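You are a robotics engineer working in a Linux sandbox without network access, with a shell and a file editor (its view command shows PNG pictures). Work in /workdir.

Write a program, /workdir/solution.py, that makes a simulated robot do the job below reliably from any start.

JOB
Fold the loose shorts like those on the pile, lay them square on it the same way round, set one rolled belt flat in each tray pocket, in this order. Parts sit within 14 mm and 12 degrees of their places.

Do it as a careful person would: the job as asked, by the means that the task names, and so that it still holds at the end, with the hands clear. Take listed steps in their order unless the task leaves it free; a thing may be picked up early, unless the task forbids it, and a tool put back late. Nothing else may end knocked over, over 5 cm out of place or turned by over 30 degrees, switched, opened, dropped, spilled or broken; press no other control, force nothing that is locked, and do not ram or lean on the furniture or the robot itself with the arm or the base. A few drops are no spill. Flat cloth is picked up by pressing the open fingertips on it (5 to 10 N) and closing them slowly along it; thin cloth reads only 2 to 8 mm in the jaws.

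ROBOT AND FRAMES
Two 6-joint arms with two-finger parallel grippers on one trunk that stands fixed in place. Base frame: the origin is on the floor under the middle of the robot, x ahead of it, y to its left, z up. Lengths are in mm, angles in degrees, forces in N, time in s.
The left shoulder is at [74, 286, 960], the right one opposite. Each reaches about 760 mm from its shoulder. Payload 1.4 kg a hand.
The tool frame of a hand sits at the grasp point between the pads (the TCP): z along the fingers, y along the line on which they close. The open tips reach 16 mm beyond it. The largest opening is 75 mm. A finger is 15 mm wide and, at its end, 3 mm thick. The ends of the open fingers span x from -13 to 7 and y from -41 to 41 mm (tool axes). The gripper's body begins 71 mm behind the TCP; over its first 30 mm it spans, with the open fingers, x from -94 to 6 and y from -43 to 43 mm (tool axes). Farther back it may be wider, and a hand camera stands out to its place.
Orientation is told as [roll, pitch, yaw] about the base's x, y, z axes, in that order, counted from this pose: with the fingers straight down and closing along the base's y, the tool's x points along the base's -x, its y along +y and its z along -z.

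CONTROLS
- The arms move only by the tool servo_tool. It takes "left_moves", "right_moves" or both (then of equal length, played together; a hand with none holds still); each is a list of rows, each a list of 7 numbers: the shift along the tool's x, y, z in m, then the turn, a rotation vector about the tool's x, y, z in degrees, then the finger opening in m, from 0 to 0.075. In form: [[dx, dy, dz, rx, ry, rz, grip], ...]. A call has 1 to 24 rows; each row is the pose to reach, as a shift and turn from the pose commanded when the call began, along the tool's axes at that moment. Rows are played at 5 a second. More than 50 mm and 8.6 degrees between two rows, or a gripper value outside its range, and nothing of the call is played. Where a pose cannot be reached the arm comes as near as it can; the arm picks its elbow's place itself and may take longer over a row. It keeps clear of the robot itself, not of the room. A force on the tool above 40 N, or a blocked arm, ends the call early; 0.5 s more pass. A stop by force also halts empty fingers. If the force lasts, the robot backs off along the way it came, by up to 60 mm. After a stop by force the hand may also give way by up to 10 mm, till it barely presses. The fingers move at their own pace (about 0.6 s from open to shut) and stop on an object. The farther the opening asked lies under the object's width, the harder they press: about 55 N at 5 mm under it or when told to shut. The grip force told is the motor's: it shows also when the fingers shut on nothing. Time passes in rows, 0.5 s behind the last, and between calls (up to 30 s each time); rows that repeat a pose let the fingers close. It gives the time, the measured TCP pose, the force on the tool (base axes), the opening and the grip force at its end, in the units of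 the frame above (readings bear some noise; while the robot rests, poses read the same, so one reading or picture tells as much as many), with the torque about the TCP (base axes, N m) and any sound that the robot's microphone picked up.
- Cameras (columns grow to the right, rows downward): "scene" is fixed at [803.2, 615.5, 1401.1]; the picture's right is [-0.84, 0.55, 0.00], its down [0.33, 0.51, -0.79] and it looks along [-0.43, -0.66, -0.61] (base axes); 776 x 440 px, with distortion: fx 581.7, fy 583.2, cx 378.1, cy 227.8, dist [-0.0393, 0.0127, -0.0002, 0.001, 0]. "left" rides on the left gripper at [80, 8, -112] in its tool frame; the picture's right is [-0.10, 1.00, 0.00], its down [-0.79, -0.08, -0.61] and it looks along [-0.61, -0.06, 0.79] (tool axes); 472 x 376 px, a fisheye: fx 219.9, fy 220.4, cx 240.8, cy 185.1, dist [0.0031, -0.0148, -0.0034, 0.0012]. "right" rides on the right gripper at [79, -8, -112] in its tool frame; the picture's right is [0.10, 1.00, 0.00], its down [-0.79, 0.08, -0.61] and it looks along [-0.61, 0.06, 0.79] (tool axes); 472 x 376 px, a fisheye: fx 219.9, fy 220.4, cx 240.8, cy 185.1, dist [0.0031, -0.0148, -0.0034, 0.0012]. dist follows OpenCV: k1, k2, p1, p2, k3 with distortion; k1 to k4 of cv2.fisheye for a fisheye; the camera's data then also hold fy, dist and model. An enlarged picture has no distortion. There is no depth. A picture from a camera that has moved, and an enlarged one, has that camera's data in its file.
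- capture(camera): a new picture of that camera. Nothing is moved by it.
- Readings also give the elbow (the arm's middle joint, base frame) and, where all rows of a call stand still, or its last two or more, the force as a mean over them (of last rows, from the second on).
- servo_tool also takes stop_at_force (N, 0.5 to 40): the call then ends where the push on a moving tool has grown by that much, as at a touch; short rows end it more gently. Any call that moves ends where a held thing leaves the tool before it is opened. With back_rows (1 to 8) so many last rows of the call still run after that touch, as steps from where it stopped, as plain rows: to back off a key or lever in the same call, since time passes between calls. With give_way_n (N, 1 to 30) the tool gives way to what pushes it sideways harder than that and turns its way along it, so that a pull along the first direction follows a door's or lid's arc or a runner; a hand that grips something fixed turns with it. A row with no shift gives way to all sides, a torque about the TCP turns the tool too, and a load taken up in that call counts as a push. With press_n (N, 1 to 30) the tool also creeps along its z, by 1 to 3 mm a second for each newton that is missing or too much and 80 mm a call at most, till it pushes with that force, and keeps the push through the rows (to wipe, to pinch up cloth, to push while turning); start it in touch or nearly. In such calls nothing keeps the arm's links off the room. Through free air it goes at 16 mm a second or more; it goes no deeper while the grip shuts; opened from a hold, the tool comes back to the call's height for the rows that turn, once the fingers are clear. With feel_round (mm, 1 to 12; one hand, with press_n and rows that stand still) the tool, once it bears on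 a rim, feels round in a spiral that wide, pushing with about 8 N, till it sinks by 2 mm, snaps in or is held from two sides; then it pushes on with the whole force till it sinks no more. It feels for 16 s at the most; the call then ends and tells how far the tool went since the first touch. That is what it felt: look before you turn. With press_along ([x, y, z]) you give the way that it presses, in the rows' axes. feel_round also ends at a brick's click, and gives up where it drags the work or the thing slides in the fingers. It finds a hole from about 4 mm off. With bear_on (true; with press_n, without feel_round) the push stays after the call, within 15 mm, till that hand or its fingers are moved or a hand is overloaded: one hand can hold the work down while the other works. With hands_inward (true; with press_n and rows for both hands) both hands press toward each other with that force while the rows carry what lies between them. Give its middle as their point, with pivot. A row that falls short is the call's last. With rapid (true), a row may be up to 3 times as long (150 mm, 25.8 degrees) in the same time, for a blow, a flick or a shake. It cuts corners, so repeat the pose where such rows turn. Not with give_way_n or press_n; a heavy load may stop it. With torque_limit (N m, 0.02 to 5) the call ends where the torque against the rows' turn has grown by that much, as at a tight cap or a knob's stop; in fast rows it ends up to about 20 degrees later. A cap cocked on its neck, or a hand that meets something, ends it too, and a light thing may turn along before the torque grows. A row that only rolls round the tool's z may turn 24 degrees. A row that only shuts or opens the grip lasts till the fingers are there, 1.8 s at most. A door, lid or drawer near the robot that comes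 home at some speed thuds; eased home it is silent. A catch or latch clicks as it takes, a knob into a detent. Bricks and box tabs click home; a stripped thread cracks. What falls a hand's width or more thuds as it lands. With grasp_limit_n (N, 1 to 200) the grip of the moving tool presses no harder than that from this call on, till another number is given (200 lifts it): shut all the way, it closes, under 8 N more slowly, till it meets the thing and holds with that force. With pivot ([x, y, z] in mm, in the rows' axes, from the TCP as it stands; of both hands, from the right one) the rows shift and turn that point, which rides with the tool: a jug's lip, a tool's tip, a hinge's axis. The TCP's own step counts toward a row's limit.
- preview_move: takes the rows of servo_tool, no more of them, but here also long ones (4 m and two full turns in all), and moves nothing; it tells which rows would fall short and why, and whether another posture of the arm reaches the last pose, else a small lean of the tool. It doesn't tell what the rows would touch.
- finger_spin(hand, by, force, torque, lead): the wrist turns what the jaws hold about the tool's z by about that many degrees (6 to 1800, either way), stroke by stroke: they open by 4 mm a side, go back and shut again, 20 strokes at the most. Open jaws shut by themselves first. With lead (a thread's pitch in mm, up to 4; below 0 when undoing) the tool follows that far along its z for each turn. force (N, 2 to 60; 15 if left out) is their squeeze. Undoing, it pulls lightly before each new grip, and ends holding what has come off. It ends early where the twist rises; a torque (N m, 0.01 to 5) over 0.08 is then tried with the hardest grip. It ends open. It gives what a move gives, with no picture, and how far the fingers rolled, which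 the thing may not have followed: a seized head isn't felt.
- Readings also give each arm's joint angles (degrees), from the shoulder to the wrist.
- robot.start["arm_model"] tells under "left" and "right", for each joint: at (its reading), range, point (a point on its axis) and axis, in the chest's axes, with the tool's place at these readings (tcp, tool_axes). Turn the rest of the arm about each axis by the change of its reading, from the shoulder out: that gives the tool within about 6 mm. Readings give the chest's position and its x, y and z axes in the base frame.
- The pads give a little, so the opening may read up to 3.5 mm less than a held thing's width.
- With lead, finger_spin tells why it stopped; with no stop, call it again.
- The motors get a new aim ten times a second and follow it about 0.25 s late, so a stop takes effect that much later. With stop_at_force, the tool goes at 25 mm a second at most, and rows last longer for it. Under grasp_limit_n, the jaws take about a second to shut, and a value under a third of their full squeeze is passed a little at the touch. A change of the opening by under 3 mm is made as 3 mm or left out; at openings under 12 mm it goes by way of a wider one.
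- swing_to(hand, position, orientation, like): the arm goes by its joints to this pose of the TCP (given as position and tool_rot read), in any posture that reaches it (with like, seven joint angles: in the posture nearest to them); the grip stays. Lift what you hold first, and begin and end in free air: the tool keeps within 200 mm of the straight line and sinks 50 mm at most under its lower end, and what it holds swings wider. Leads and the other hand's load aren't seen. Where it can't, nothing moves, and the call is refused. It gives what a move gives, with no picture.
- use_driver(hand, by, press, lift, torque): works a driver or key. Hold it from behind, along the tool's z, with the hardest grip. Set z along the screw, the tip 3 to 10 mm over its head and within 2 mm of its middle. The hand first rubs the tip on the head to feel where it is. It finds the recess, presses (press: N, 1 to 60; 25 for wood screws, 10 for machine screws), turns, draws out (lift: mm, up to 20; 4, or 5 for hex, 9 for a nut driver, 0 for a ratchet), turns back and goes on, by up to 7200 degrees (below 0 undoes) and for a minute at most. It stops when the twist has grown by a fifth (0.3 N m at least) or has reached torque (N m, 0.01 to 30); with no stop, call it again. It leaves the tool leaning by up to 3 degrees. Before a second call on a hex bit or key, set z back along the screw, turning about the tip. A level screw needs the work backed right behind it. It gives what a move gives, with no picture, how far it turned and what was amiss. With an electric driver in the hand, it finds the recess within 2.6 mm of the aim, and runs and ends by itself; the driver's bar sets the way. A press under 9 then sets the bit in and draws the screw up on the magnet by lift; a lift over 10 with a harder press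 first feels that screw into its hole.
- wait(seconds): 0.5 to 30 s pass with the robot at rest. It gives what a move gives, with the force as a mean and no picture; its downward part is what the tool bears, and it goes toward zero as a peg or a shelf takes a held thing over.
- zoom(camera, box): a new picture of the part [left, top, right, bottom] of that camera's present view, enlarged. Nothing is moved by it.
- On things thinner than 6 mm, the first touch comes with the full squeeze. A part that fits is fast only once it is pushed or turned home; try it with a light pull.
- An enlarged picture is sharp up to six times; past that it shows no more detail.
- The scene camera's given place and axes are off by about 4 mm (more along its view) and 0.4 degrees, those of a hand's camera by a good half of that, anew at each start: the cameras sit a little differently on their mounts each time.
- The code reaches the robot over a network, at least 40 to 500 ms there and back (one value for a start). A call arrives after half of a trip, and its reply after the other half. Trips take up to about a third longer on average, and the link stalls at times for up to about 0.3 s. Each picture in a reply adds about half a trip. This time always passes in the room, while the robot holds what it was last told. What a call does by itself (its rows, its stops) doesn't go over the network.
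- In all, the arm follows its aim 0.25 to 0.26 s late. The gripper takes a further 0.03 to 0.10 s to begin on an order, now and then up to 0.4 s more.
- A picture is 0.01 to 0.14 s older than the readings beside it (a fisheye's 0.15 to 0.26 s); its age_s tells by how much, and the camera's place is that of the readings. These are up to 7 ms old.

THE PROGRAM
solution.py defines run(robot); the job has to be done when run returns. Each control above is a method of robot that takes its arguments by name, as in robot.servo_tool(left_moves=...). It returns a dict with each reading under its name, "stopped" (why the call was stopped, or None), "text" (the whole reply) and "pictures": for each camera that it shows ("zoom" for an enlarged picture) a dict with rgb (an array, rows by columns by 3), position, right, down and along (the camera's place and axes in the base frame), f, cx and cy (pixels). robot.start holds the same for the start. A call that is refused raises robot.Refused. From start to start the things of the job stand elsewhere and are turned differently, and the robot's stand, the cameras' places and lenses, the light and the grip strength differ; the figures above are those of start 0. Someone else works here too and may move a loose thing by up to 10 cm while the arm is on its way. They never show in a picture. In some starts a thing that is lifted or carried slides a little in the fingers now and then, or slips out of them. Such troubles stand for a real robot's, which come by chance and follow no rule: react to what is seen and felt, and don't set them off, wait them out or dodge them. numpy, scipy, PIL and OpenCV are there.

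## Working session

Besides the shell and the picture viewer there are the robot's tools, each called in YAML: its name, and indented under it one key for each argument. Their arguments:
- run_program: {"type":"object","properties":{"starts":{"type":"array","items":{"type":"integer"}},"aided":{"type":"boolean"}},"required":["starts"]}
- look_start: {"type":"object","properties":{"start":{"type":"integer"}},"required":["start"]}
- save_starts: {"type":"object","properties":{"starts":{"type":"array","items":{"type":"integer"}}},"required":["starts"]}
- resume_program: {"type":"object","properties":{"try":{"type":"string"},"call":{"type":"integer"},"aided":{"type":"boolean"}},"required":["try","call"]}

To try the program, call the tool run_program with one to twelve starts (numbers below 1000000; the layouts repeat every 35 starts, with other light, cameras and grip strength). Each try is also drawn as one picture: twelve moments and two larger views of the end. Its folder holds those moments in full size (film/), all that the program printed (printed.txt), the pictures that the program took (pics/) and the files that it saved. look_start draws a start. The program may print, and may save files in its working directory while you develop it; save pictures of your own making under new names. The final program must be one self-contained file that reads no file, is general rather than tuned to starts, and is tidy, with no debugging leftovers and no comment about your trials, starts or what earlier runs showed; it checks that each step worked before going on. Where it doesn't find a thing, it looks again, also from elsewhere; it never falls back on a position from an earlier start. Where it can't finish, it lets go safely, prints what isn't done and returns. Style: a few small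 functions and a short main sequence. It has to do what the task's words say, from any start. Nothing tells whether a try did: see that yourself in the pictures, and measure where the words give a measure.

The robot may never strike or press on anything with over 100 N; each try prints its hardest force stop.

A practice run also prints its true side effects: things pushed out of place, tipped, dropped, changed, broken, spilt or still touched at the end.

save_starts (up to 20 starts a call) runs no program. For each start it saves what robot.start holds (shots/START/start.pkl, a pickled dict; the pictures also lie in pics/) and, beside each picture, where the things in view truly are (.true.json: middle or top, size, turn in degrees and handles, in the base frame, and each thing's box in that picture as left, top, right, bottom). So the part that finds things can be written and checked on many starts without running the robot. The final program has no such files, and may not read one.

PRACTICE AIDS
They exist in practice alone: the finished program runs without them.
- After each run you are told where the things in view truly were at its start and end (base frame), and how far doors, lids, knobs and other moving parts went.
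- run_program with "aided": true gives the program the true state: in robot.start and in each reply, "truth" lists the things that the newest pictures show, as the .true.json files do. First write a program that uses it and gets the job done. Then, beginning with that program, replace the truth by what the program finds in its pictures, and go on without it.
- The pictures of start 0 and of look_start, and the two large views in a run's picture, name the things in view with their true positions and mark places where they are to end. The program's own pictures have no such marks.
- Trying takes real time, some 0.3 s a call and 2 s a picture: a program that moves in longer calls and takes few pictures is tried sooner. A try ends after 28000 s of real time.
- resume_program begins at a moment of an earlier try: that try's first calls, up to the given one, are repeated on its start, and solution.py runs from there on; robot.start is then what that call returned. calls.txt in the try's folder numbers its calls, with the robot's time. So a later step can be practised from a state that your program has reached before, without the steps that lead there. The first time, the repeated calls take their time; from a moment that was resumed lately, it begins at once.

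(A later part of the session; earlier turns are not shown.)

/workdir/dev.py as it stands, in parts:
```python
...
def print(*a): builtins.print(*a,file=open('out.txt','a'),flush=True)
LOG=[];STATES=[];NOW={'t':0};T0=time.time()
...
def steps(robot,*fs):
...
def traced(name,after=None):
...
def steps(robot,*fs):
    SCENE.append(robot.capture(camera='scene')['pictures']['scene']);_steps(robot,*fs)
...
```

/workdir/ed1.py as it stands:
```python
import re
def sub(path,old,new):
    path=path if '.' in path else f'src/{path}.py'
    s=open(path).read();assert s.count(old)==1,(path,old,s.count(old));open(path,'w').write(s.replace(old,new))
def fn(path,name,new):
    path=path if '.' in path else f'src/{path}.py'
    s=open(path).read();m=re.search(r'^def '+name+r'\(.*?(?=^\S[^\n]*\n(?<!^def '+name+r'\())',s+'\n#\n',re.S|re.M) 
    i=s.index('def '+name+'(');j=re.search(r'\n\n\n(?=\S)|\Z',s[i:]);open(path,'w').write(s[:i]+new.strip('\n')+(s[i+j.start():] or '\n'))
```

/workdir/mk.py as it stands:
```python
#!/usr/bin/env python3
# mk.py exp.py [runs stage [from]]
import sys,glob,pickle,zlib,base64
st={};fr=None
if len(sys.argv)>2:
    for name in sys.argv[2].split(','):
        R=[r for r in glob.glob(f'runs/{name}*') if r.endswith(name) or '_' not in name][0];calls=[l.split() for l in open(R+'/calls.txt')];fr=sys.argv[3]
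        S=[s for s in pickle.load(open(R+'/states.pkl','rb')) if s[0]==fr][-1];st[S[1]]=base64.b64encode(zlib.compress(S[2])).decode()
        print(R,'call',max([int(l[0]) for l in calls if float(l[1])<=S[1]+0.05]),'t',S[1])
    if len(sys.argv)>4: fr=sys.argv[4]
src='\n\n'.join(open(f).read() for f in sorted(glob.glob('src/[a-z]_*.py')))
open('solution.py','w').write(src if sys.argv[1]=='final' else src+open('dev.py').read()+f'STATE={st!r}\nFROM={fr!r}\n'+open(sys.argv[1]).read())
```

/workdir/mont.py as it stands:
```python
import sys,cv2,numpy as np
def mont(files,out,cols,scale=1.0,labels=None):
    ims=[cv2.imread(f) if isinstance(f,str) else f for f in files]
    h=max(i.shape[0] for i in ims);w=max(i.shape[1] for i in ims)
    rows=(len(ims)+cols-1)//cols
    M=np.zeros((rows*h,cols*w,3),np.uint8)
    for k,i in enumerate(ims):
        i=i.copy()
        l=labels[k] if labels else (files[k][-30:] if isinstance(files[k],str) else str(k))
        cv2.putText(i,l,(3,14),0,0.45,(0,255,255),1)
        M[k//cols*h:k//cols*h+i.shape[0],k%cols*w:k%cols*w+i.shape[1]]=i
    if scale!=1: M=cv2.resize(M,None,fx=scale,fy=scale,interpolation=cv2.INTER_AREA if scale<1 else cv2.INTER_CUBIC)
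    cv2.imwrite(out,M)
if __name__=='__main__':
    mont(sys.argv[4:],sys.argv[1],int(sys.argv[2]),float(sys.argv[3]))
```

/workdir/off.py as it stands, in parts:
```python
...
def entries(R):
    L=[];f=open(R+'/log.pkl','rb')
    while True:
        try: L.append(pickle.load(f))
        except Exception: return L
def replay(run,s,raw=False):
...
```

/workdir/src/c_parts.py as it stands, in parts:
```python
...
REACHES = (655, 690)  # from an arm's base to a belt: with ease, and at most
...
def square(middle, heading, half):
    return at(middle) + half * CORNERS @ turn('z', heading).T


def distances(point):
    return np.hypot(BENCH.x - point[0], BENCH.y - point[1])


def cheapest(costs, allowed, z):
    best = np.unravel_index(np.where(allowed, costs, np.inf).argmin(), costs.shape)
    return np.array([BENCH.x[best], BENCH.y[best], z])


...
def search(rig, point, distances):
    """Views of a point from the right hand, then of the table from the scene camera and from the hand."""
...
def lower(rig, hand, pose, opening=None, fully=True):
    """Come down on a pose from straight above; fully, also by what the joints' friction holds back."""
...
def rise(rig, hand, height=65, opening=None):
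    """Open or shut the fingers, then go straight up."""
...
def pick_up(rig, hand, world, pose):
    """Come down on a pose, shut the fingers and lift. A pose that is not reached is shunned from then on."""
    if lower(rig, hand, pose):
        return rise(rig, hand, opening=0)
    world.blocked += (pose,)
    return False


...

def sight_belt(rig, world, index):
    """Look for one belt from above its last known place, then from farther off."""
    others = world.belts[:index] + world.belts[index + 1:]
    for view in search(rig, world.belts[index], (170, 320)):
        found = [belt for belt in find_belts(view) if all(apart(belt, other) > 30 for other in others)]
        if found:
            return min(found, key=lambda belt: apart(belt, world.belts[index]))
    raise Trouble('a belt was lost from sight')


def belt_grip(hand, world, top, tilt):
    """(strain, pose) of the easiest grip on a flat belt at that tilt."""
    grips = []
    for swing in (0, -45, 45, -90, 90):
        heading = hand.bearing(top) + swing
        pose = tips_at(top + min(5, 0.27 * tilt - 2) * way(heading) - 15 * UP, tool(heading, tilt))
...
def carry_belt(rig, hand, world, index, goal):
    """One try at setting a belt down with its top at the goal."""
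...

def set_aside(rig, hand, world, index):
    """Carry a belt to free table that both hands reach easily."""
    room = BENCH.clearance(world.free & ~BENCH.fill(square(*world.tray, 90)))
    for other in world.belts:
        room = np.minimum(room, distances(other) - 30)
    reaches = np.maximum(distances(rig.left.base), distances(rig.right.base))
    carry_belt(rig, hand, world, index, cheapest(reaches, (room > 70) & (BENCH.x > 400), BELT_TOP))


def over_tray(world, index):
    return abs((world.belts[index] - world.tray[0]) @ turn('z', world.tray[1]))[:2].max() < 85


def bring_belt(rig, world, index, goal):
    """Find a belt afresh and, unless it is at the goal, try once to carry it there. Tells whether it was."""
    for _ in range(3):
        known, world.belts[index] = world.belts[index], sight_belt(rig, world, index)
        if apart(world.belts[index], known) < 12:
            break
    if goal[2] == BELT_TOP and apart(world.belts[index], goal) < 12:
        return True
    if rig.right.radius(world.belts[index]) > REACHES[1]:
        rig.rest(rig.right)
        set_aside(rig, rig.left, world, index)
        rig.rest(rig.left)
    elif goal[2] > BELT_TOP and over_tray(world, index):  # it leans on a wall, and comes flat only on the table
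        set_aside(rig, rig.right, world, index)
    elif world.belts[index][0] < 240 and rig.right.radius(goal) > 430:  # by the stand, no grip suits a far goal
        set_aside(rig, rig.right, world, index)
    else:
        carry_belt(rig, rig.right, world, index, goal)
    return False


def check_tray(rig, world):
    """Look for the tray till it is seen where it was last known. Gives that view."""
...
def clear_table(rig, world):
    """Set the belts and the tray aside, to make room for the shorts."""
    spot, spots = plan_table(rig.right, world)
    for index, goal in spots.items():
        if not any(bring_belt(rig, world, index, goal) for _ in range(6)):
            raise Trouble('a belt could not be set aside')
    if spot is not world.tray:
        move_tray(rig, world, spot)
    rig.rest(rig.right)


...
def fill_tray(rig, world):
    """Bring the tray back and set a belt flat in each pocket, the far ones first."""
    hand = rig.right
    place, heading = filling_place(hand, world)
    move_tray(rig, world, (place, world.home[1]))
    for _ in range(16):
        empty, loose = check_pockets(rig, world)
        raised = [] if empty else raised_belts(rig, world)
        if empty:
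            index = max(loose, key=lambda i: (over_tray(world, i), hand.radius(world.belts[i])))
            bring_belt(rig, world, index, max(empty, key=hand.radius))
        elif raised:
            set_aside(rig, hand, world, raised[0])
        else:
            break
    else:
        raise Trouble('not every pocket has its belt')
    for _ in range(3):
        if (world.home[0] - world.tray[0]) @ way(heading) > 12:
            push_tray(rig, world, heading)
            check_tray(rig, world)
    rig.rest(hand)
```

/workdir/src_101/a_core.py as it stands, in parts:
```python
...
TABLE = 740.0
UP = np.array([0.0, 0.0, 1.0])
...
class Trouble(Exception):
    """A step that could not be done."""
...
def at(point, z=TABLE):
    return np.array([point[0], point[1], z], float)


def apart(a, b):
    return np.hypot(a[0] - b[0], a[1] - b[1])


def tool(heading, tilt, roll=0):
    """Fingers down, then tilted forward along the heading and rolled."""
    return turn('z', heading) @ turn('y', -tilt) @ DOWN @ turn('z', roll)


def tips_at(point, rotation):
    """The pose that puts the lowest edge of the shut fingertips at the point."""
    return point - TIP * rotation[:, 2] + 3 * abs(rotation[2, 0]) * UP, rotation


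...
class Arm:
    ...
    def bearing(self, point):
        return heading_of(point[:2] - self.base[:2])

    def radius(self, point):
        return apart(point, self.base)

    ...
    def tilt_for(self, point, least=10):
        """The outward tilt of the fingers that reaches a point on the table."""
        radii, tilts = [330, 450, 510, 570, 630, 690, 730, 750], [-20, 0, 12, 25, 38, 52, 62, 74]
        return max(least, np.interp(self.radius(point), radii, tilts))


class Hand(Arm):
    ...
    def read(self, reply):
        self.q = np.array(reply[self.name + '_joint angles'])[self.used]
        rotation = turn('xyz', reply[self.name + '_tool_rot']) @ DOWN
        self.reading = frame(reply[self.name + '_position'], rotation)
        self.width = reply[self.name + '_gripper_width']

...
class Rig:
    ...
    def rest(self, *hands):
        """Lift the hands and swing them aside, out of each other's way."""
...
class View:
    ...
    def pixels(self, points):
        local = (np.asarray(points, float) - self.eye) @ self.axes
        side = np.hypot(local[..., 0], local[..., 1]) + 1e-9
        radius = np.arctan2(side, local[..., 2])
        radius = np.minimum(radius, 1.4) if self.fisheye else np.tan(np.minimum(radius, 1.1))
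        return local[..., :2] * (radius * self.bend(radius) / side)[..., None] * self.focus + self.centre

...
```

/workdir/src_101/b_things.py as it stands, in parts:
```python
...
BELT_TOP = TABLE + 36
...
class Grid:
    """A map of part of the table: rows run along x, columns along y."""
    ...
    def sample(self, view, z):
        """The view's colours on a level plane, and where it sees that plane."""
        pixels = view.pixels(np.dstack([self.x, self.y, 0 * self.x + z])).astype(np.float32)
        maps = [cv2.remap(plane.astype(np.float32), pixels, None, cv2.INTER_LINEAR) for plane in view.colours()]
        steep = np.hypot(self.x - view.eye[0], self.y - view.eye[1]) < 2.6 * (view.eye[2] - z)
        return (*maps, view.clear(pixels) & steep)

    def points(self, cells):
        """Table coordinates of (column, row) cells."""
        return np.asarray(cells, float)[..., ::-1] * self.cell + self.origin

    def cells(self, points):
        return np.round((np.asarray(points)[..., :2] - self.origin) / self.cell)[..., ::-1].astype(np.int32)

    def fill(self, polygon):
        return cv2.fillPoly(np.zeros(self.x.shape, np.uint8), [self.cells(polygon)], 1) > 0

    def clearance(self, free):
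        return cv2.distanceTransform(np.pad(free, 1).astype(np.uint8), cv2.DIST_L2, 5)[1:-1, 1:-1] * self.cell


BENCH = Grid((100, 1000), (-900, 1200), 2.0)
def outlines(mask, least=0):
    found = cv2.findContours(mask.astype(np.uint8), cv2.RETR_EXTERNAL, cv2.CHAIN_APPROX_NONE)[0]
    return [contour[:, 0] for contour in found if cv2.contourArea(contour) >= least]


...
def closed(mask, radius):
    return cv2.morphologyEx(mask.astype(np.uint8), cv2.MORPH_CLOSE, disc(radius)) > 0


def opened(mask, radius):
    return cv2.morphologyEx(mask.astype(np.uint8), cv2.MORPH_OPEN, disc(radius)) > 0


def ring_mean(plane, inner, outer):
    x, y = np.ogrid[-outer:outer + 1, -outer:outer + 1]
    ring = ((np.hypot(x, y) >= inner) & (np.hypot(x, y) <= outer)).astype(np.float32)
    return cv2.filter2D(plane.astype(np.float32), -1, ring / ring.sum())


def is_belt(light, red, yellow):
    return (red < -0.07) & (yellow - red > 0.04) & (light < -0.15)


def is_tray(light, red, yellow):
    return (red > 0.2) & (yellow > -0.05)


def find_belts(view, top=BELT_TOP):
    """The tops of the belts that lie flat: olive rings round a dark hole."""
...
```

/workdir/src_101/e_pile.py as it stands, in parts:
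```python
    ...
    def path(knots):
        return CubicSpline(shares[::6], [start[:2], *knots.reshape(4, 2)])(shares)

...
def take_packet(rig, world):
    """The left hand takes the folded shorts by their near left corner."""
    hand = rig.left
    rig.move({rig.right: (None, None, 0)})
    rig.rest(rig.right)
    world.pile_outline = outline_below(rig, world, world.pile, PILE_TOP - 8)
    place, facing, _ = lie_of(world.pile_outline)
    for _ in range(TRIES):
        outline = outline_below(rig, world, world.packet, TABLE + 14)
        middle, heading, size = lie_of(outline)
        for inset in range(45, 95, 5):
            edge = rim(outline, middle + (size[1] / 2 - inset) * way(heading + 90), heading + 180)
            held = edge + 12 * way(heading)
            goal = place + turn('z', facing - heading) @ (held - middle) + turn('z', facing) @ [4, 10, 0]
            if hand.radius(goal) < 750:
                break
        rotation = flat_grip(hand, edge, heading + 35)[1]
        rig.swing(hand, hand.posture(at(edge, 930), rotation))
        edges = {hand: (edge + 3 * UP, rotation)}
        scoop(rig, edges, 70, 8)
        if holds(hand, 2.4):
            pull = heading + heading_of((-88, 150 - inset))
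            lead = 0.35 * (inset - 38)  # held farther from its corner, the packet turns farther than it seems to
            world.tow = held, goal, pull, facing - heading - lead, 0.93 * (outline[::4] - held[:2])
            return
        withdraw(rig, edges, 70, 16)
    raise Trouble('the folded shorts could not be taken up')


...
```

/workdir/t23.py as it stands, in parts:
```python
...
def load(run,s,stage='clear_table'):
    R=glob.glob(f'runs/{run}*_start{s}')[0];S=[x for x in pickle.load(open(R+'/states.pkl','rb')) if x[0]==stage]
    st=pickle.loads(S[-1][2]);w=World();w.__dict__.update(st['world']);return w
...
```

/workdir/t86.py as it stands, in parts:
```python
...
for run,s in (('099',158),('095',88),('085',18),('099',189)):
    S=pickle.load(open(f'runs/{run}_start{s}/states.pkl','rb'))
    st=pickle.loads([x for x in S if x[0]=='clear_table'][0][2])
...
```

View /workdir/v/a.png

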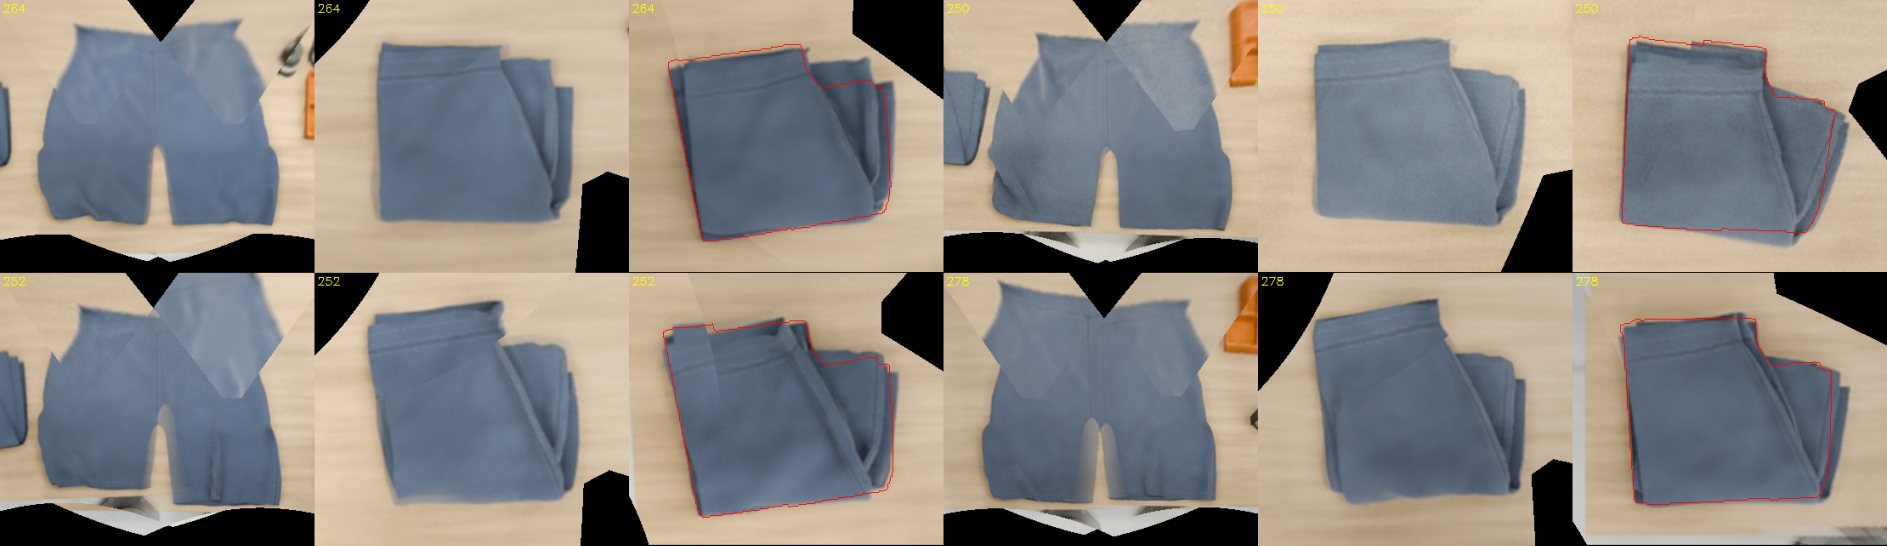

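```bash
cd /workdir; sed -i 's/\[4, 10, 0\]/[4, 12, 0]/' src/e_pile.py; cat > t89.py <<'E'
from off import *
import re,os
n=0
for f in sorted(glob.glob('runs/*/log.pkl')):
    R=os.path.dirname(f)
    if int(R[5:8])<60: continue
    t=open(R+'/out.txt').read() if os.path.exists(R+'/out.txt') else ''
    if 'clear_table' not in t and 'fill_tray' not in t: continue
    n+=1;drops=0;st=''
    for l in t.split('\n'):
        if l.startswith('=='): st=l.split()[1]
        if 'held thing' in l and st in('clear_table','fill_tray'): drops+=1
    odd=[(e['t'],t['centre']) for e in entries(R) for t in e['truth'] or [] if t['name']=='rolled belt' and round(t['centre'][2]) not in(758,762)]
    if drops or odd: print(R[5:],'drops',drops,odd[:1],odd[-1:],re.findall(r'Trouble: (.*)',t))
print(n)
E
time python3 t89.py; cat src/b_things.py | sed -n 1,140p
```

```text
061_start0 drops 0 [(468.0, [438.0, -74.0, 767.0])] [(490.2, [438.0, -74.0, 767.0])] []
061_start2 drops 4 [] [] ['scoop']
063_start2 drops 0 [(236.4, [239.0, -667.0, 782.0])] [(410.7, [239.0, -667.0, 782.0])] []
064_start2 drops 0 [(206.5, [230.0, -629.0, 931.0])] [(545.8, [236.0, -648.0, 782.0])] ['the folded length could not be taken up']
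075_start2 drops 2 [(245.7, [231.0, -619.0, 933.0])] [(360.9, [247.0, -643.0, 825.0])] ['a belt could not be set aside']
077_start9 drops 2 [(633.0, [516.0, -420.0, 794.0])] [(684.3, [491.0, -76.0, 772.0])] []
078_start9 drops 1 [] [] []
086_start27 drops 1 [] [] []
086_start31 drops 1 [] [] []
086_start49 drops 3 [] [] []
088_start74 drops 1 [] [] ['the tray could not be moved']
092_start43 drops 1 [] [] []
092_start50 drops 1 [] [] []
093_start144 drops 0 [(704.1, [520.0, 52.0, 769.0])] [(710.6, [520.0, 52.0, 769.0])] []
093_start60 drops 1 [(550.3, [687.0, -98.0, 769.0])] [(721.0, [691.0, -101.0, 772.0])] ['a belt was lost from sight']
093_start77 drops 1 [] [] []
094_start72 drops 1 [(698.4, [617.0, -37.0, 774.0])] [(704.6, [617.0, -37.0, 774.0])] []
094_start95 drops 1 [] [] ['no recovery']
095_start104 drops 1 [] [] []
095_start110 drops 3 [] [] []
095_start130 drops 0 [(218.0, [524.0, -255.0, 768.0])] [(643.8, [509.0, -256.0, 768.0])] ['a belt was lost from sight']
096_start111 drops 1 [] [] []
096_start119 drops 1 [] [] []
096_start135 drops 1 [] [] []
096_start146 drops 1 [] [] []
096_start154 drops 1 [] [] []
132
# ---------------------------------------------------------------- belts and tray in pictures

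BELT_TOP = TABLE + 36
TRAY_BOX = np.array([[x, y, z] for x in (-75, 75) for y in (-75, 75) for z in (TABLE, TABLE + 22)])
COMPASS = np.array([way(a)[:2] for a in range(0, 360, 10)])


class Grid:
    """A map of part of the table: rows run along x, columns along y."""

    def __init__(self, x_range, y_range, cell):
        self.origin, self.cell = np.array([x_range[0], y_range[0]], float), cell
        self.x, self.y = np.meshgrid(np.arange(*x_range, cell), np.arange(*y_range, cell), indexing='ij')

    def sample(self, view, z):
        """The view's colours on a level plane, and where it sees that plane."""
        pixels = view.pixels(np.dstack([self.x, self.y, 0 * self.x + z])).astype(np.float32)
        maps = [cv2.remap(plane.astype(np.float32), pixels, None, cv2.INTER_LINEAR) for plane in view.colours()]
        steep = np.hypot(self.x - view.eye[0], self.y - view.eye[1]) < 2.6 * (view.eye[2] - z)
        return (*maps, view.clear(pixels) & steep)

    def points(self, cells):
        """Table coordinates of (column, row) cells."""
        return np.asarray(cells, float)[..., ::-1] * self.cell + self.origin

    def cells(self, points):
        return np.round((np.asarray(points)[..., :2] - self.origin) / self.cell)[..., ::-1].astype(np.int32)

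    def fill(self, polygon):
        return cv2.fillPoly(np.zeros(self.x.shape, np.uint8), [self.cells(polygon)], 1) > 0

    def clearance(self, free):
        return cv2.distanceTransform(np.pad(free, 1).astype(np.uint8), cv2.DIST_L2, 5)[1:-1, 1:-1] * self.cell


BENCH = Grid((100, 1000), (-900, 1200), 2.0)


def outlines(mask, least=0):
    found = cv2.findContours(mask.astype(np.uint8), cv2.RETR_EXTERNAL, cv2.CHAIN_APPROX_NONE)[0]
    return [contour[:, 0] for contour in found if cv2.contourArea(contour) >= least]


def disc(radius):
    x, y = np.ogrid[-int(radius):int(radius) + 1, -int(radius):int(radius) + 1]
    return (np.hypot(x, y) <= radius + 0.3).astype(np.uint8)


def closed(mask, radius):
    return cv2.morphologyEx(mask.astype(np.uint8), cv2.MORPH_CLOSE, disc(radius)) > 0


def opened(mask, radius):
    return cv2.morphologyEx(mask.astype(np.uint8), cv2.MORPH_OPEN, disc(radius)) > 0


def ring_mean(plane, inner, outer):
    x, y = np.ogrid[-outer:outer + 1, -outer:outer + 1]
    ring = ((np.hypot(x, y) >= inner) & (np.hypot(x, y) <= outer)).astype(np.float32)
    return cv2.filter2D(plane.astype(np.float32), -1, ring / ring.sum())


def is_belt(light, red, yellow):
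    return (red < -0.07) & (yellow - red > 0.04) & (light < -0.15)


def is_tray(light, red, yellow):
    return (red > 0.2) & (yellow > -0.05)


def find_belts(view, top=BELT_TOP):
    """The tops of the belts that lie flat: olive rings round a dark hole."""
    light, red, yellow, seen = BENCH.sample(view, top)
    olive = is_belt(light, red, yellow) & seen
    hole = ring_mean(light, 6, 10) - ring_mean(light, 0, 3)
    share = ring_mean(olive, 5, 10)
    scores = np.where((share > 0.8) & (ring_mean(olive, 17, 19) < 0.5) & (hole > 0.15), hole + 4 * share, 0)
    tops = []
    while scores.max() > 0:
        peak = np.unravel_index(scores.argmax(), scores.shape)
        near = tuple(slice(max(0, i - 4), i + 5) for i in peak)
        weights = np.maximum(hole[near] - hole[near].max() / 2, 0)
        tops.append(at([np.average(grid[near], weights=weights) for grid in (BENCH.x, BENCH.y)], top))
        scores[np.hypot(BENCH.x - tops[-1][0], BENCH.y - tops[-1][1]) < 45] = 0
    return tops


def fit_tray(view, outline):
    """Middle and heading of a tray whose silhouette is the outline, or None."""
    level = TRAY_BOX[:, 2].mean()
    seen = view.on_plane(outline, level)[:, :2]
    middle, size, angle = cv2.minAreaRect(seen.astype(np.float32))
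    if min(size) < 110 or max(size) > 280:
        return None

    def misses(x):
        rays = TRAY_BOX @ turn('z', x[2]).T * [x[3], x[3], 1] + at(x, 0) - view.eye
        cast = view.eye + rays * (level - view.eye[2]) / rays[:, 2:]
        hidden = (cast[:, :2] @ COMPASS.T).max(0) - (seen @ COMPASS.T).max(0)
        return np.r_[np.where(hidden > 0, 2 * np.log1p(abs(hidden) / 2), hidden), 60 * (x[3] - 1)]

    fit = least_squares(misses, [*middle, angle, 1], x_scale=[1, 1, 1, 0.01], loss='soft_l1', max_nfev=25)
    good = abs(fit.x[3] - 1) < 0.18 and np.percentile(abs(fit.fun), 70) < 3.5
    return (at(fit.x, level), fit.x[2]) if good and 100 < fit.x[0] < 950 else None


def find_trays(view):
    """The tray as [(middle, heading)] if the picture shows it whole."""
    hulls = [cv2.convexHull(outline)[:, 0] for outline in outlines(closed(is_tray(*view.colours()), 2), 200)]
    fits = [fit_tray(view, hull) for hull in hulls if view.clear(hull).all() and view.rays(hull)[:, 2].max() < -0.3]
    return [fit for fit in fits if fit]


def gather(points, radius):
    """Middles of the clusters of points, the fullest first."""
    points, middles = np.array(points).reshape(-1, 3), []
    while len(points):
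        near = np.linalg.norm(points[:, None] - points, axis=2) < radius
        middles.append(np.median(points[near[near.sum(1).argmax()]], axis=0))
        points = points[np.linalg.norm(points - middles[-1], axis=1) > max(radius, 40)]
    return middles


# ---------------------------------------------------------------- calibration

POSTURES = [(-39, -20, 150, -8, 47, -86), (-16, -15, 99, 31, 84, -83), (22, 7, 122, -4, 96, -76),
            (31, 3, 90, 72, 110, -47), (-8, 49, 44, 81, 82, -105), (-27, 29, 76, 79, 87, 7),
            (14, 47, 51, 54, 111, 38), (28, 0, 106, 54, 131, 75), (7, -2, 148, -28, 110, 100),
            (6, 2, 103, 70, 88, 86), (-41, 13, 78, 58, 42, 53)]
ARM_SPREAD = [0.6, 0.8, 0.8, 2.5, 2.5, 2.5, 0.001, 0.05, 0.05, 0.15, 0.3, 0.3, 2.5, 2, 2.5]
SPREADS = np.array(2 * ARM_SPREAD + 2 * [0.25, 0.25, 0.25, 2, 2, 2] + [0.3, 0.3, 0.3, 4, 4, 6])


def set_errors(rig, scores):
    """Share out the errors, given in units of their spreads. Straight ahead, an arm is read almost truly."""
    rig.scores, values = scores, scores * SPREADS
    for hand, own in zip(rig.hands, values[:30].reshape(2, 15)):
        ahead = np.array([0, 25, 75, 80, 90, 0])
        moved = hand.forward(ahead + own[:6])[0] - hand.forward(ahead)[0]
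        hand.errors = np.r_[own[:12], own[12:] - moved[:3, 3]]
real	0m5.633s
user	0m1.601s
sys	0m2.953s
```

```bash
cd /workdir; cat > ed12.py <<'E'
exec(open('ed1.py').read())
sub('b_things','''def fit_tray(view''','''def find_lumps(view, others):
    """The middles of belts that lie any way up, apart from the known others."""
    *colours, seen = BENCH.sample(view, TABLE + 28)
    olive = closed(is_belt(*colours) & seen & (BENCH.x > 190), 4)
    for other in others:
        olive &= np.hypot(BENCH.x - other[0], BENCH.y - other[1]) > 40
    lumps = [cv2.minAreaRect(BENCH.points(outline).astype(np.float32)) for outline in outlines(opened(olive, 6), 300)]
    return [at(middle, BELT_TOP) for middle, size, _ in lumps if min(size) > 30 and max(size) < 90]


def fit_tray(view''')
fn('c_parts','sight_belt','''
def sight_belt(rig, world, index):
    """Look for one belt from above its last known place, then from farther off. Tells also whether it lies flat."""
    known, others, lumps = world.belts[index], world.belts[:index] + world.belts[index + 1:], []
    for view in search(rig, known, (170, 320)):
        found = [belt for belt in find_belts(view) if all(apart(belt, other) > 30 for other in others)]
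        if found:
            return min(found, key=lambda belt: apart(belt, known)), True
        fresh = [lump for lump in find_lumps(view, others) if world.free[tuple(BENCH.cells(lump)[::-1])]]
        for lump in lumps:
            if any(apart(lump, again) < 20 for again in fresh):
                return lump, False
        lumps += fresh
    raise Trouble('a belt was lost from sight')
''')
fn('c_parts','set_aside','''
def spare_spot(rig, world):
    """A place for a belt on free table that both hands reach easily."""
    room = np.minimum(BENCH.clearance(world.free & ~BENCH.fill(square(*world.tray, 90))), distances(world.heap) - 130)
    for other in world.belts:
        room = np.minimum(room, distances(other) - 30)
    reaches = np.maximum(distances(rig.left.base), distances(rig.right.base))
    return cheapest(reaches, (room > 70) & (BENCH.x > 380), BELT_TOP)


def tip_over(rig, hand, world, index, goal):
    """Take a belt that stands on its rim, and set it down so far tilted that it falls flat."""
    heading, tilt = hand.bearing(goal), hand.tilt_for(goal, -8)
    if pick_up(rig, hand, world, belt_grip(hand, world, world.belts[index] + 4 * UP, 50)[1]) and hand.width > 25:
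        if hand.width < 46:  # held by its faces, it is only turned, to be taken across its rim the next time
            heading, tilt = heading + 90 * hand.side, 0
        lower(rig, hand, leaning_at(hand, goal - 10 * UP, heading, tilt), fully=False)
        world.belts[index] = goal
    rise(rig, hand, opening=75)
'''.replace("leaning_at(hand, goal - 10 * UP, heading, tilt)","tips_at(goal - 10 * UP, tool(heading, tilt))"))
fn('c_parts','bring_belt','''
def bring_belt(rig, world, index, goal):
    """Find a belt afresh and, unless it is at the goal, try once to carry it there. Tells whether it was."""
    for _ in range(3):
        belt, flat = sight_belt(rig, world, index)
        known, world.belts[index] = world.belts[index], belt
        if apart(belt, known) < 12:
            break
    if flat and goal[2] == BELT_TOP and apart(belt, goal) < 12:
        return True
    far = rig.right.radius(belt) > REACHES[1]
    on_wall = goal[2] > BELT_TOP and over_tray(world, index)  # it comes flat only on the table
    by_stand = belt[0] < 240 and rig.right.radius(goal) > 430  # no grip there suits a far goal
    if far or on_wall or by_stand or not flat:
        goal = spare_spot(rig, world)
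    if far:
        rig.rest(rig.right)
    (carry_belt if flat else tip_over)(rig, rig.left if far else rig.right, world, index, goal)
    if far:
        rig.rest(rig.left)
    return False
''')
sub('c_parts','set_aside(rig, hand, world, raised[0])','carry_belt(rig, hand, world, raised[0], spare_spot(rig, world))')
sub('c_parts','goal) for _ in range(6))','goal) for _ in range(9))')
sub('c_parts','for _ in range(16):','for _ in range(20):')
E
python3 ed12.py; cat > x18.py <<'E'
for n in 'sight_belt raised_belts tip_over carry_belt find_lumps'.split(): traced(n)
traced('pick_up',widths)
_s=sight_belt
def sight_belt(rig,world,i):
    r=_s(rig,world,i);print('     truth',[t['centre'] for t in LOG[-1]['truth'] or [] if t['name']=='rolled belt' and apart(t['centre'],r[0])<60]);return r
def stand(rig,world,i,goal,swing):
    h=rig.right
    world.belts[i]=sight_belt(rig,world,i)[0]
    if pick_up(rig,h,world,belt_grip(h,world,world.belts[i],62)[1]):
        lower(rig,h,tips_at(goal-10*UP,tool(h.bearing(goal)+swing,h.tilt_for(goal,-12) if not swing else -8)),fully=False);world.belts[i]=at(goal,BELT_TOP)
    rise(rig,h,opening=75)
def upset(rig,world):
    h=rig.right;order=[i for i in sorted(range(4),key=lambda i:abs(h.radius(world.belts[i])-480)) if world.belts[i][0]>390][:2]
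    for k,i in enumerate(order):
        room=np.minimum(BENCH.clearance(world.free&~BENCH.fill(square(*world.tray,90))),distances(world.heap)-130)
        for o in world.belts: room=np.minimum(room,distances(o)-30)
        stand(rig,world,i,cheapest(distances(h.base),(room>60)&(BENCH.x>360),BELT_TOP),(0,70,40,-60)[(k+int(world.home[0][0]))%4])
def run(robot): steps(robot,survey,find_cloth,upset,fill_tray)
E
./mk.py x18.py; python3 - <<'E'
from off import *
for run,s,t0 in (('095',130,218),('093',60,550),('094',72,698)):
    rig,V=replay(run,s)
    for v in V:
        T=[t['centre'] for t in v.truth or [] if t['name']=='rolled belt']
        odd=[c for c in T if c[2] not in(758,762)]
        if v.e['t']>=t0 and odd:
            others=[c for c in T if c not in odd];print(run,v.e['t'],v.name,int(v.eye[2]),odd[0],[l[:2].round().tolist() for l in find_lumps(v,others)],'flat',[b[:2].round().tolist() for b in find_belts(v) if apart(b,odd[0])<40])
E
```

```text
095 218.0 right 1050 [524.0, -255.0, 768.0] [] flat []
095 220.4 right 1087 [524.0, -255.0, 768.0] [] flat []
095 238.5 right 1051 [509.0, -256.0, 768.0] [] flat []
095 246.5 left 1040 [509.0, -256.0, 768.0] [] flat []
095 250.3 left 1043 [509.0, -256.0, 768.0] [] flat []
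095 289.2 right 1092 [509.0, -256.0, 768.0] [] flat []
095 327.6 left 1118 [509.0, -256.0, 768.0] [] flat []
095 328.8 right 1102 [509.0, -256.0, 768.0] [] flat []
095 335.5 left 1040 [509.0, -256.0, 768.0] [] flat []
095 427.0 left 1119 [509.0, -256.0, 768.0] [] flat []
095 428.2 right 1104 [509.0, -256.0, 768.0] [] flat []
095 462.9 left 1112 [509.0, -256.0, 768.0] [] flat []
095 466.7 left 1113 [509.0, -256.0, 768.0] [] flat []
095 471.4 left 1103 [509.0, -256.0, 768.0] [] flat []
095 475.2 left 1105 [509.0, -256.0, 768.0] [] flat []
095 497.9 right 1256 [509.0, -256.0, 768.0] [] flat []
095 502.9 right 1256 [509.0, -256.0, 768.0] [] flat []
095 507.7 right 1256 [509.0, -256.0, 768.0] [] flat []
095 513.6 right 1256 [509.0, -256.0, 768.0] [] flat []
095 529.1 left 1118 [509.0, -256.0, 768.0] [] flat []
095 532.9 left 1121 [509.0, -256.0, 768.0] [] flat []
095 538.7 right 1068 [509.0, -256.0, 768.0] [] flat []
095 560.7 right 1052 [509.0, -256.0, 768.0] [] flat []
095 562.9 right 1063 [509.0, -256.0, 768.0] [] flat []
095 567.0 right 995 [509.0, -256.0, 768.0] [] flat []
095 589.1 right 1059 [509.0, -256.0, 768.0] [] flat []
095 592.9 right 1009 [509.0, -256.0, 768.0] [[512.0, -260.0]] flat []
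095 616.3 right 1055 [509.0, -256.0, 768.0] [[736.0, -80.0], [696.0, -17.0]] flat []
095 618.5 right 1038 [509.0, -256.0, 768.0] [] flat []
095 620.8 right 1064 [509.0, -256.0, 768.0] [] flat []
095 623.7 right 1037 [509.0, -256.0, 768.0] [] flat []
095 626.7 right 1145 [509.0, -256.0, 768.0] [] flat []
095 630.8 scene 1563 [509.0, -256.0, 768.0] [] flat []
095 633.4 right 1126 [509.0, -256.0, 768.0] [[511.0, -259.0]] flat []
095 636.4 right 1126 [509.0, -256.0, 768.0] [] flat []
095 639.5 right 1127 [509.0, -256.0, 768.0] [] flat []
095 642.5 right 1084 [509.0, -256.0, 768.0] [] flat []
095 643.8 scene 1563 [509.0, -256.0, 768.0] [] flat []
093 550.3 right 1063 [687.0, -98.0, 769.0] [[805.0, -47.0], [581.0, -249.0]] flat []
093 552.7 right 1133 [687.0, -98.0, 769.0] [[698.0, -88.0]] flat [[699.0, -91.0]]
093 556.4 right 1015 [687.0, -98.0, 769.0] [] flat []
093 577.3 right 1065 [687.0, -98.0, 769.0] [[698.0, -87.0]] flat [[701.0, -92.0]]
093 580.2 right 1041 [687.0, -98.0, 769.0] [] flat []
093 598.6 right 1064 [687.0, -98.0, 769.0] [[698.0, -89.0]] flat [[701.0, -89.0]]
093 601.5 right 948 [687.0, -98.0, 769.0] [] flat []
093 604.5 right 1082 [687.0, -98.0, 769.0] [[700.0, -90.0]] flat [[701.0, -91.0]]
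093 607.3 right 943 [687.0, -98.0, 769.0] [] flat []
093 610.2 right 1079 [687.0, -98.0, 769.0] [[699.0, -89.0]] flat [[700.0, -89.0]]
093 632.0 right 1064 [678.0, -102.0, 770.0] [] flat []
093 634.9 right 946 [678.0, -102.0, 770.0] [] flat []
093 637.8 right 1084 [678.0, -102.0, 770.0] [[687.0, -94.0]] flat [[693.0, -94.0]]
093 657.9 right 1063 [670.0, -105.0, 772.0] [] flat []
093 660.8 right 968 [670.0, -105.0, 772.0] [] flat []
093 663.7 right 1084 [670.0, -105.0, 772.0] [] flat []
093 667.9 scene 1439 [670.0, -105.0, 772.0] [[670.0, -114.0]] flat [[672.0, -113.0]]
093 672.0 right 961 [670.0, -105.0, 772.0] [] flat []
093 674.9 right 1078 [670.0, -105.0, 772.0] [] flat []
093 679.0 scene 1439 [670.0, -105.0, 772.0] [[674.0, -111.0]] flat [[672.0, -114.0]]
093 698.7 right 1068 [691.0, -101.0, 772.0] [[695.0, -100.0]] flat []
093 701.4 right 962 [691.0, -101.0, 772.0] [[699.0, -103.0]] flat []
093 704.3 right 1078 [691.0, -101.0, 772.0] [[696.0, -102.0]] flat []
093 708.4 scene 1439 [691.0, -101.0, 772.0] [] flat []
093 710.9 right 1127 [691.0, -101.0, 772.0] [[697.0, -95.0]] flat []
093 713.8 right 1126 [691.0, -101.0, 772.0] [] flat []
093 716.7 right 1126 [691.0, -101.0, 772.0] [[695.0, -102.0]] flat []
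093 719.6 right 1083 [691.0, -101.0, 772.0] [[695.0, -102.0]] flat []
093 721.0 scene 1439 [691.0, -101.0, 772.0] [[689.0, -453.0]] flat []
094 698.4 right 1067 [617.0, -37.0, 774.0] [[622.0, -31.0]] flat [[616.0, -29.0]]
094 701.7 right 964 [617.0, -37.0, 774.0] [[625.0, -32.0]] flat [[616.0, -32.0]]
094 704.6 right 980 [617.0, -37.0, 774.0] [[624.0, -30.0]] flat [[616.0, -30.0]]
```

```bash
cd /workdir; cat > t90.py <<'E'
from off import *
ims=[];lab=[]
for run,s,ts in (('095',130,(218,220.4,592.9,623.7,626.7,633.4,636.4,630.8)),('093',60,(556.4,580.2,601.5,607.3,634.9,660.8,663.7,674.9,701.4,713.8))):
    rig,V=replay(run,s)
    for v in V:
        if v.e['t'] in ts:
            c=[t['centre'] for t in v.truth if t['name']=='rolled belt' and t['centre'][2] not in(758,762)][0]
            G=Grid((c[0]-90,c[0]+90),(c[1]-90,c[1]+90),1.);px=v.pixels(np.dstack([G.x,G.y,0*G.x+768])).astype(np.float32)
            im=(255*(cv2.remap(v.rgb[...,::-1].copy(),px,None,cv2.INTER_CUBIC)/255.)**.6).astype(np.uint8);*col,seen=G.sample(v,768)
            m=np.dstack([is_belt(*col)*255,seen*90,is_tray(*col)*255]).astype(np.uint8)
            ims.append(np.hstack([im,m]));lab.append(f'{s} {v.e["t"]}')
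mont(ims,'v/a.png',5,1,lab)
E
python3 t90.py
```

```text
(no output)
```

View /workdir/v/a.png

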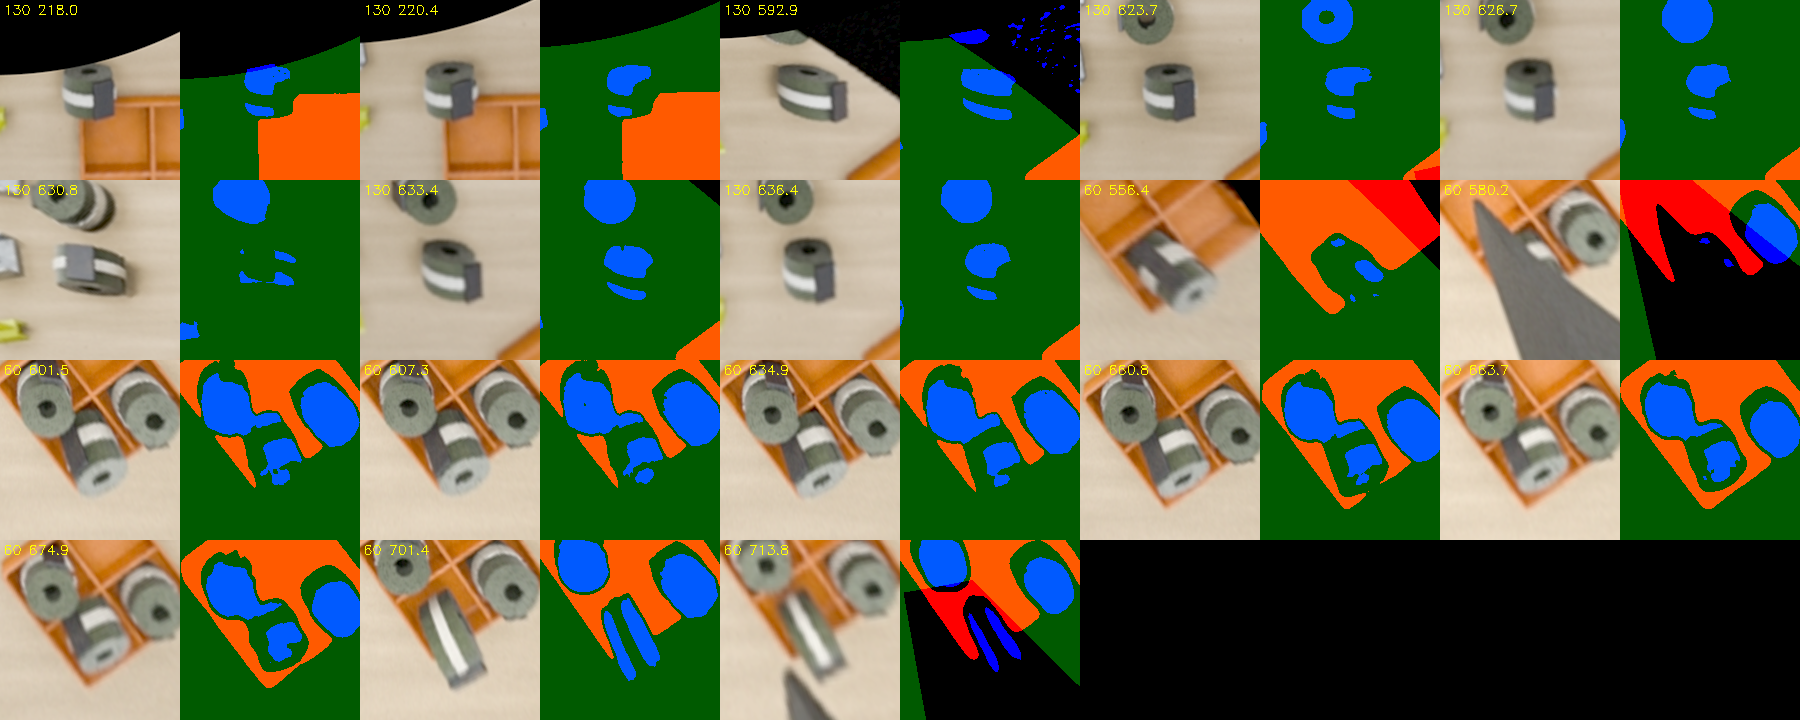

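```bash
cd /workdir; cat > ed13.py <<'E'
exec(open('ed1.py').read())
fn('b_things','find_lumps','''
def find_lumps(view, others):
    """The middles of belts that lie any way up, apart from the known others: olive, with a stripe and a buckle."""
    light, red, yellow, seen = BENCH.sample(view, TABLE + 28)
    for other in others:
        seen &= np.hypot(BENCH.x - other[0], BENCH.y - other[1]) > 40
    olive = opened(is_belt(light, red, yellow) & seen, 1)
    solid = opened(closed((red < -0.06) & seen & (BENCH.clearance(~olive) < 18), 3), 5)
    boxes = [cv2.minAreaRect(BENCH.points(outline).astype(np.float32)) for outline in outlines(solid, 280)]
    shares = ring_mean(olive, 0, 12)
    return [at(middle, BELT_TOP) for middle, size, _ in boxes
            if min(size) > 24 and max(size) < 95 and shares[tuple(BENCH.cells(middle)[::-1])] > 0.15]
''')
E
python3 ed13.py; cat > t91.py <<'E'
from off import *
import pickle
for run,s,t0 in (('095',130,218),('093',60,550),('094',72,698)):
    rig,V=replay(run,s)
    S=pickle.load(open(f'runs/{run}_start{s}/states.pkl','rb'));w=pickle.loads([x for x in S if x[0]=='clear_table'][0][2])['world']
    for v in V:
        T=[t['centre'] for t in v.truth or [] if t['name']=='rolled belt']
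        odd=[c for c in T if c[2] not in(758,762)]
        if v.e['t']>=t0 and odd and ('search' in v.e['tag'] ):
            others=[c for c in T if c not in odd];print(run,v.e['t'],v.name,int(v.eye[2]),odd[0],[(l[:2]-odd[0][:2]).round().tolist() for l in find_lumps(v,others) if w['free'][tuple(BENCH.cells(l)[::-1])]])
E
python3 t91.py
```

```text
095 218.0 right 1050 [524.0, -255.0, 768.0] [[1.0, -2.0]]
095 220.4 right 1087 [524.0, -255.0, 768.0] [[1.0, -1.0]]
095 238.5 right 1051 [509.0, -256.0, 768.0] []
095 538.7 right 1068 [509.0, -256.0, 768.0] []
095 560.7 right 1052 [509.0, -256.0, 768.0] []
095 562.9 right 1063 [509.0, -256.0, 768.0] []
095 567.0 right 995 [509.0, -256.0, 768.0] []
095 589.1 right 1059 [509.0, -256.0, 768.0] []
095 592.9 right 1009 [509.0, -256.0, 768.0] [[4.0, -1.0]]
095 616.3 right 1055 [509.0, -256.0, 768.0] [[228.0, 176.0], [189.0, 240.0], [31.0, 2.0]]
095 618.5 right 1038 [509.0, -256.0, 768.0] []
095 620.8 right 1064 [509.0, -256.0, 768.0] []
095 623.7 right 1037 [509.0, -256.0, 768.0] [[2.0, -1.0]]
095 626.7 right 1145 [509.0, -256.0, 768.0] [[2.0, 0.0]]
095 630.8 scene 1563 [509.0, -256.0, 768.0] []
095 633.4 right 1126 [509.0, -256.0, 768.0] [[2.0, 0.0]]
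095 636.4 right 1126 [509.0, -256.0, 768.0] [[1.0, -1.0]]
095 639.5 right 1127 [509.0, -256.0, 768.0] [[1.0, -1.0]]
095 642.5 right 1084 [509.0, -256.0, 768.0] []
093 550.3 right 1063 [687.0, -98.0, 769.0] [[-107.0, -151.0]]
093 552.7 right 1133 [687.0, -98.0, 769.0] [[2.0, 10.0]]
093 556.4 right 1015 [687.0, -98.0, 769.0] [[15.0, 19.0]]
093 577.3 right 1065 [687.0, -98.0, 769.0] [[4.0, 9.0]]
093 580.2 right 1041 [687.0, -98.0, 769.0] []
093 598.6 right 1064 [687.0, -98.0, 769.0] [[2.0, 11.0]]
093 601.5 right 948 [687.0, -98.0, 769.0] [[4.0, 2.0]]
093 604.5 right 1082 [687.0, -98.0, 769.0] [[5.0, 3.0]]
093 607.3 right 943 [687.0, -98.0, 769.0] [[3.0, 13.0]]
093 610.2 right 1079 [687.0, -98.0, 769.0] [[2.0, 5.0]]
093 632.0 right 1064 [678.0, -102.0, 770.0] [[5.0, 4.0]]
093 634.9 right 946 [678.0, -102.0, 770.0] [[9.0, 2.0]]
093 637.8 right 1084 [678.0, -102.0, 770.0] [[4.0, 8.0]]
093 657.9 right 1063 [670.0, -105.0, 772.0] [[3.0, 4.0]]
093 660.8 right 968 [670.0, -105.0, 772.0] [[6.0, 3.0]]
093 663.7 right 1084 [670.0, -105.0, 772.0] [[4.0, 3.0]]
093 667.9 scene 1439 [670.0, -105.0, 772.0] [[4.0, -8.0]]
093 672.0 right 961 [670.0, -105.0, 772.0] [[4.0, 5.0]]
093 674.9 right 1078 [670.0, -105.0, 772.0] [[3.0, 5.0]]
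093 679.0 scene 1439 [670.0, -105.0, 772.0] [[4.0, -8.0]]
093 698.7 right 1068 [691.0, -101.0, 772.0] [[8.0, 2.0]]
093 701.4 right 962 [691.0, -101.0, 772.0] [[14.0, 2.0]]
093 704.3 right 1078 [691.0, -101.0, 772.0] [[9.0, 2.0]]
093 708.4 scene 1439 [691.0, -101.0, 772.0] [[-4.0, -7.0]]
093 710.9 right 1127 [691.0, -101.0, 772.0] [[9.0, 7.0]]
093 713.8 right 1126 [691.0, -101.0, 772.0] []
093 716.7 right 1126 [691.0, -101.0, 772.0] [[6.0, -0.0]]
093 719.6 right 1083 [691.0, -101.0, 772.0] [[10.0, 0.0]]
094 698.4 right 1067 [617.0, -37.0, 774.0] [[7.0, 5.0]]
094 701.7 right 964 [617.0, -37.0, 774.0] [[10.0, 3.0]]
094 704.6 right 980 [617.0, -37.0, 774.0] [[8.0, 5.0]]
```

```bash
cd /workdir; cat > t92.py <<'E'
from off import *
from multiprocessing import Pool
def one(R):
    run,s=R[5:8],int(R.split('start')[1]);rig,V=replay(run,s);n=0;bad=[]
    for v in V:
        if v.e['tag']!='peek<search': continue
        p,Rm=v.e['pose']['right'];t=p+170*Rm[:,2]
        T=[x['centre'] for x in v.truth or [] if x['name']=='rolled belt' and x['centre'][2] in(758,762) and apart(x['centre'],t)<25]
        if T and abs(t[2]-776)<20:
            n+=1
            if not any(apart(b,T[0])<15 for b in find_belts(v)): bad.append((s,v.e['t'],T[0]))
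    return n,bad
Rs=glob.glob('runs/09[569]_start*')
r=Pool(8).map(one,Rs);print(sum(x[0] for x in r),[b for x in r for b in x[1]])
E
time python3 t92.py
```

```text
421 []
real	0m34.051s
user	0m59.189s
sys	0m7.287s
```

```bash
cd /workdir; cat > ed14.py <<'E'
exec(open('ed1.py').read())
fn('c_parts','sight_belt','''
def sight_belt(rig, world, index):
    """Look for one belt from above its last known place, then from farther off. Tells also whether it lies flat."""
    known, others, lumps = world.belts[index], world.belts[:index] + world.belts[index + 1:], []
    for view in search(rig, known, (170, 320)):
        fresh = [lump for lump in find_lumps(view, others) if world.free[tuple(BENCH.cells(lump)[::-1])]]
        for lump, again in product(lumps, fresh):
            if apart(lump, again) < 20:
                return (lump + again) / 2, False
        found = [belt for belt in find_belts(view) if all(apart(belt, other) > 30 for other in others)]
        if found:
            return min(found, key=lambda belt: apart(belt, known)), True
        lumps += fresh
    raise Trouble('a belt was lost from sight')
''')
E
python3 ed14.py; ./mk.py x18.py
```

```text
(no output)
```

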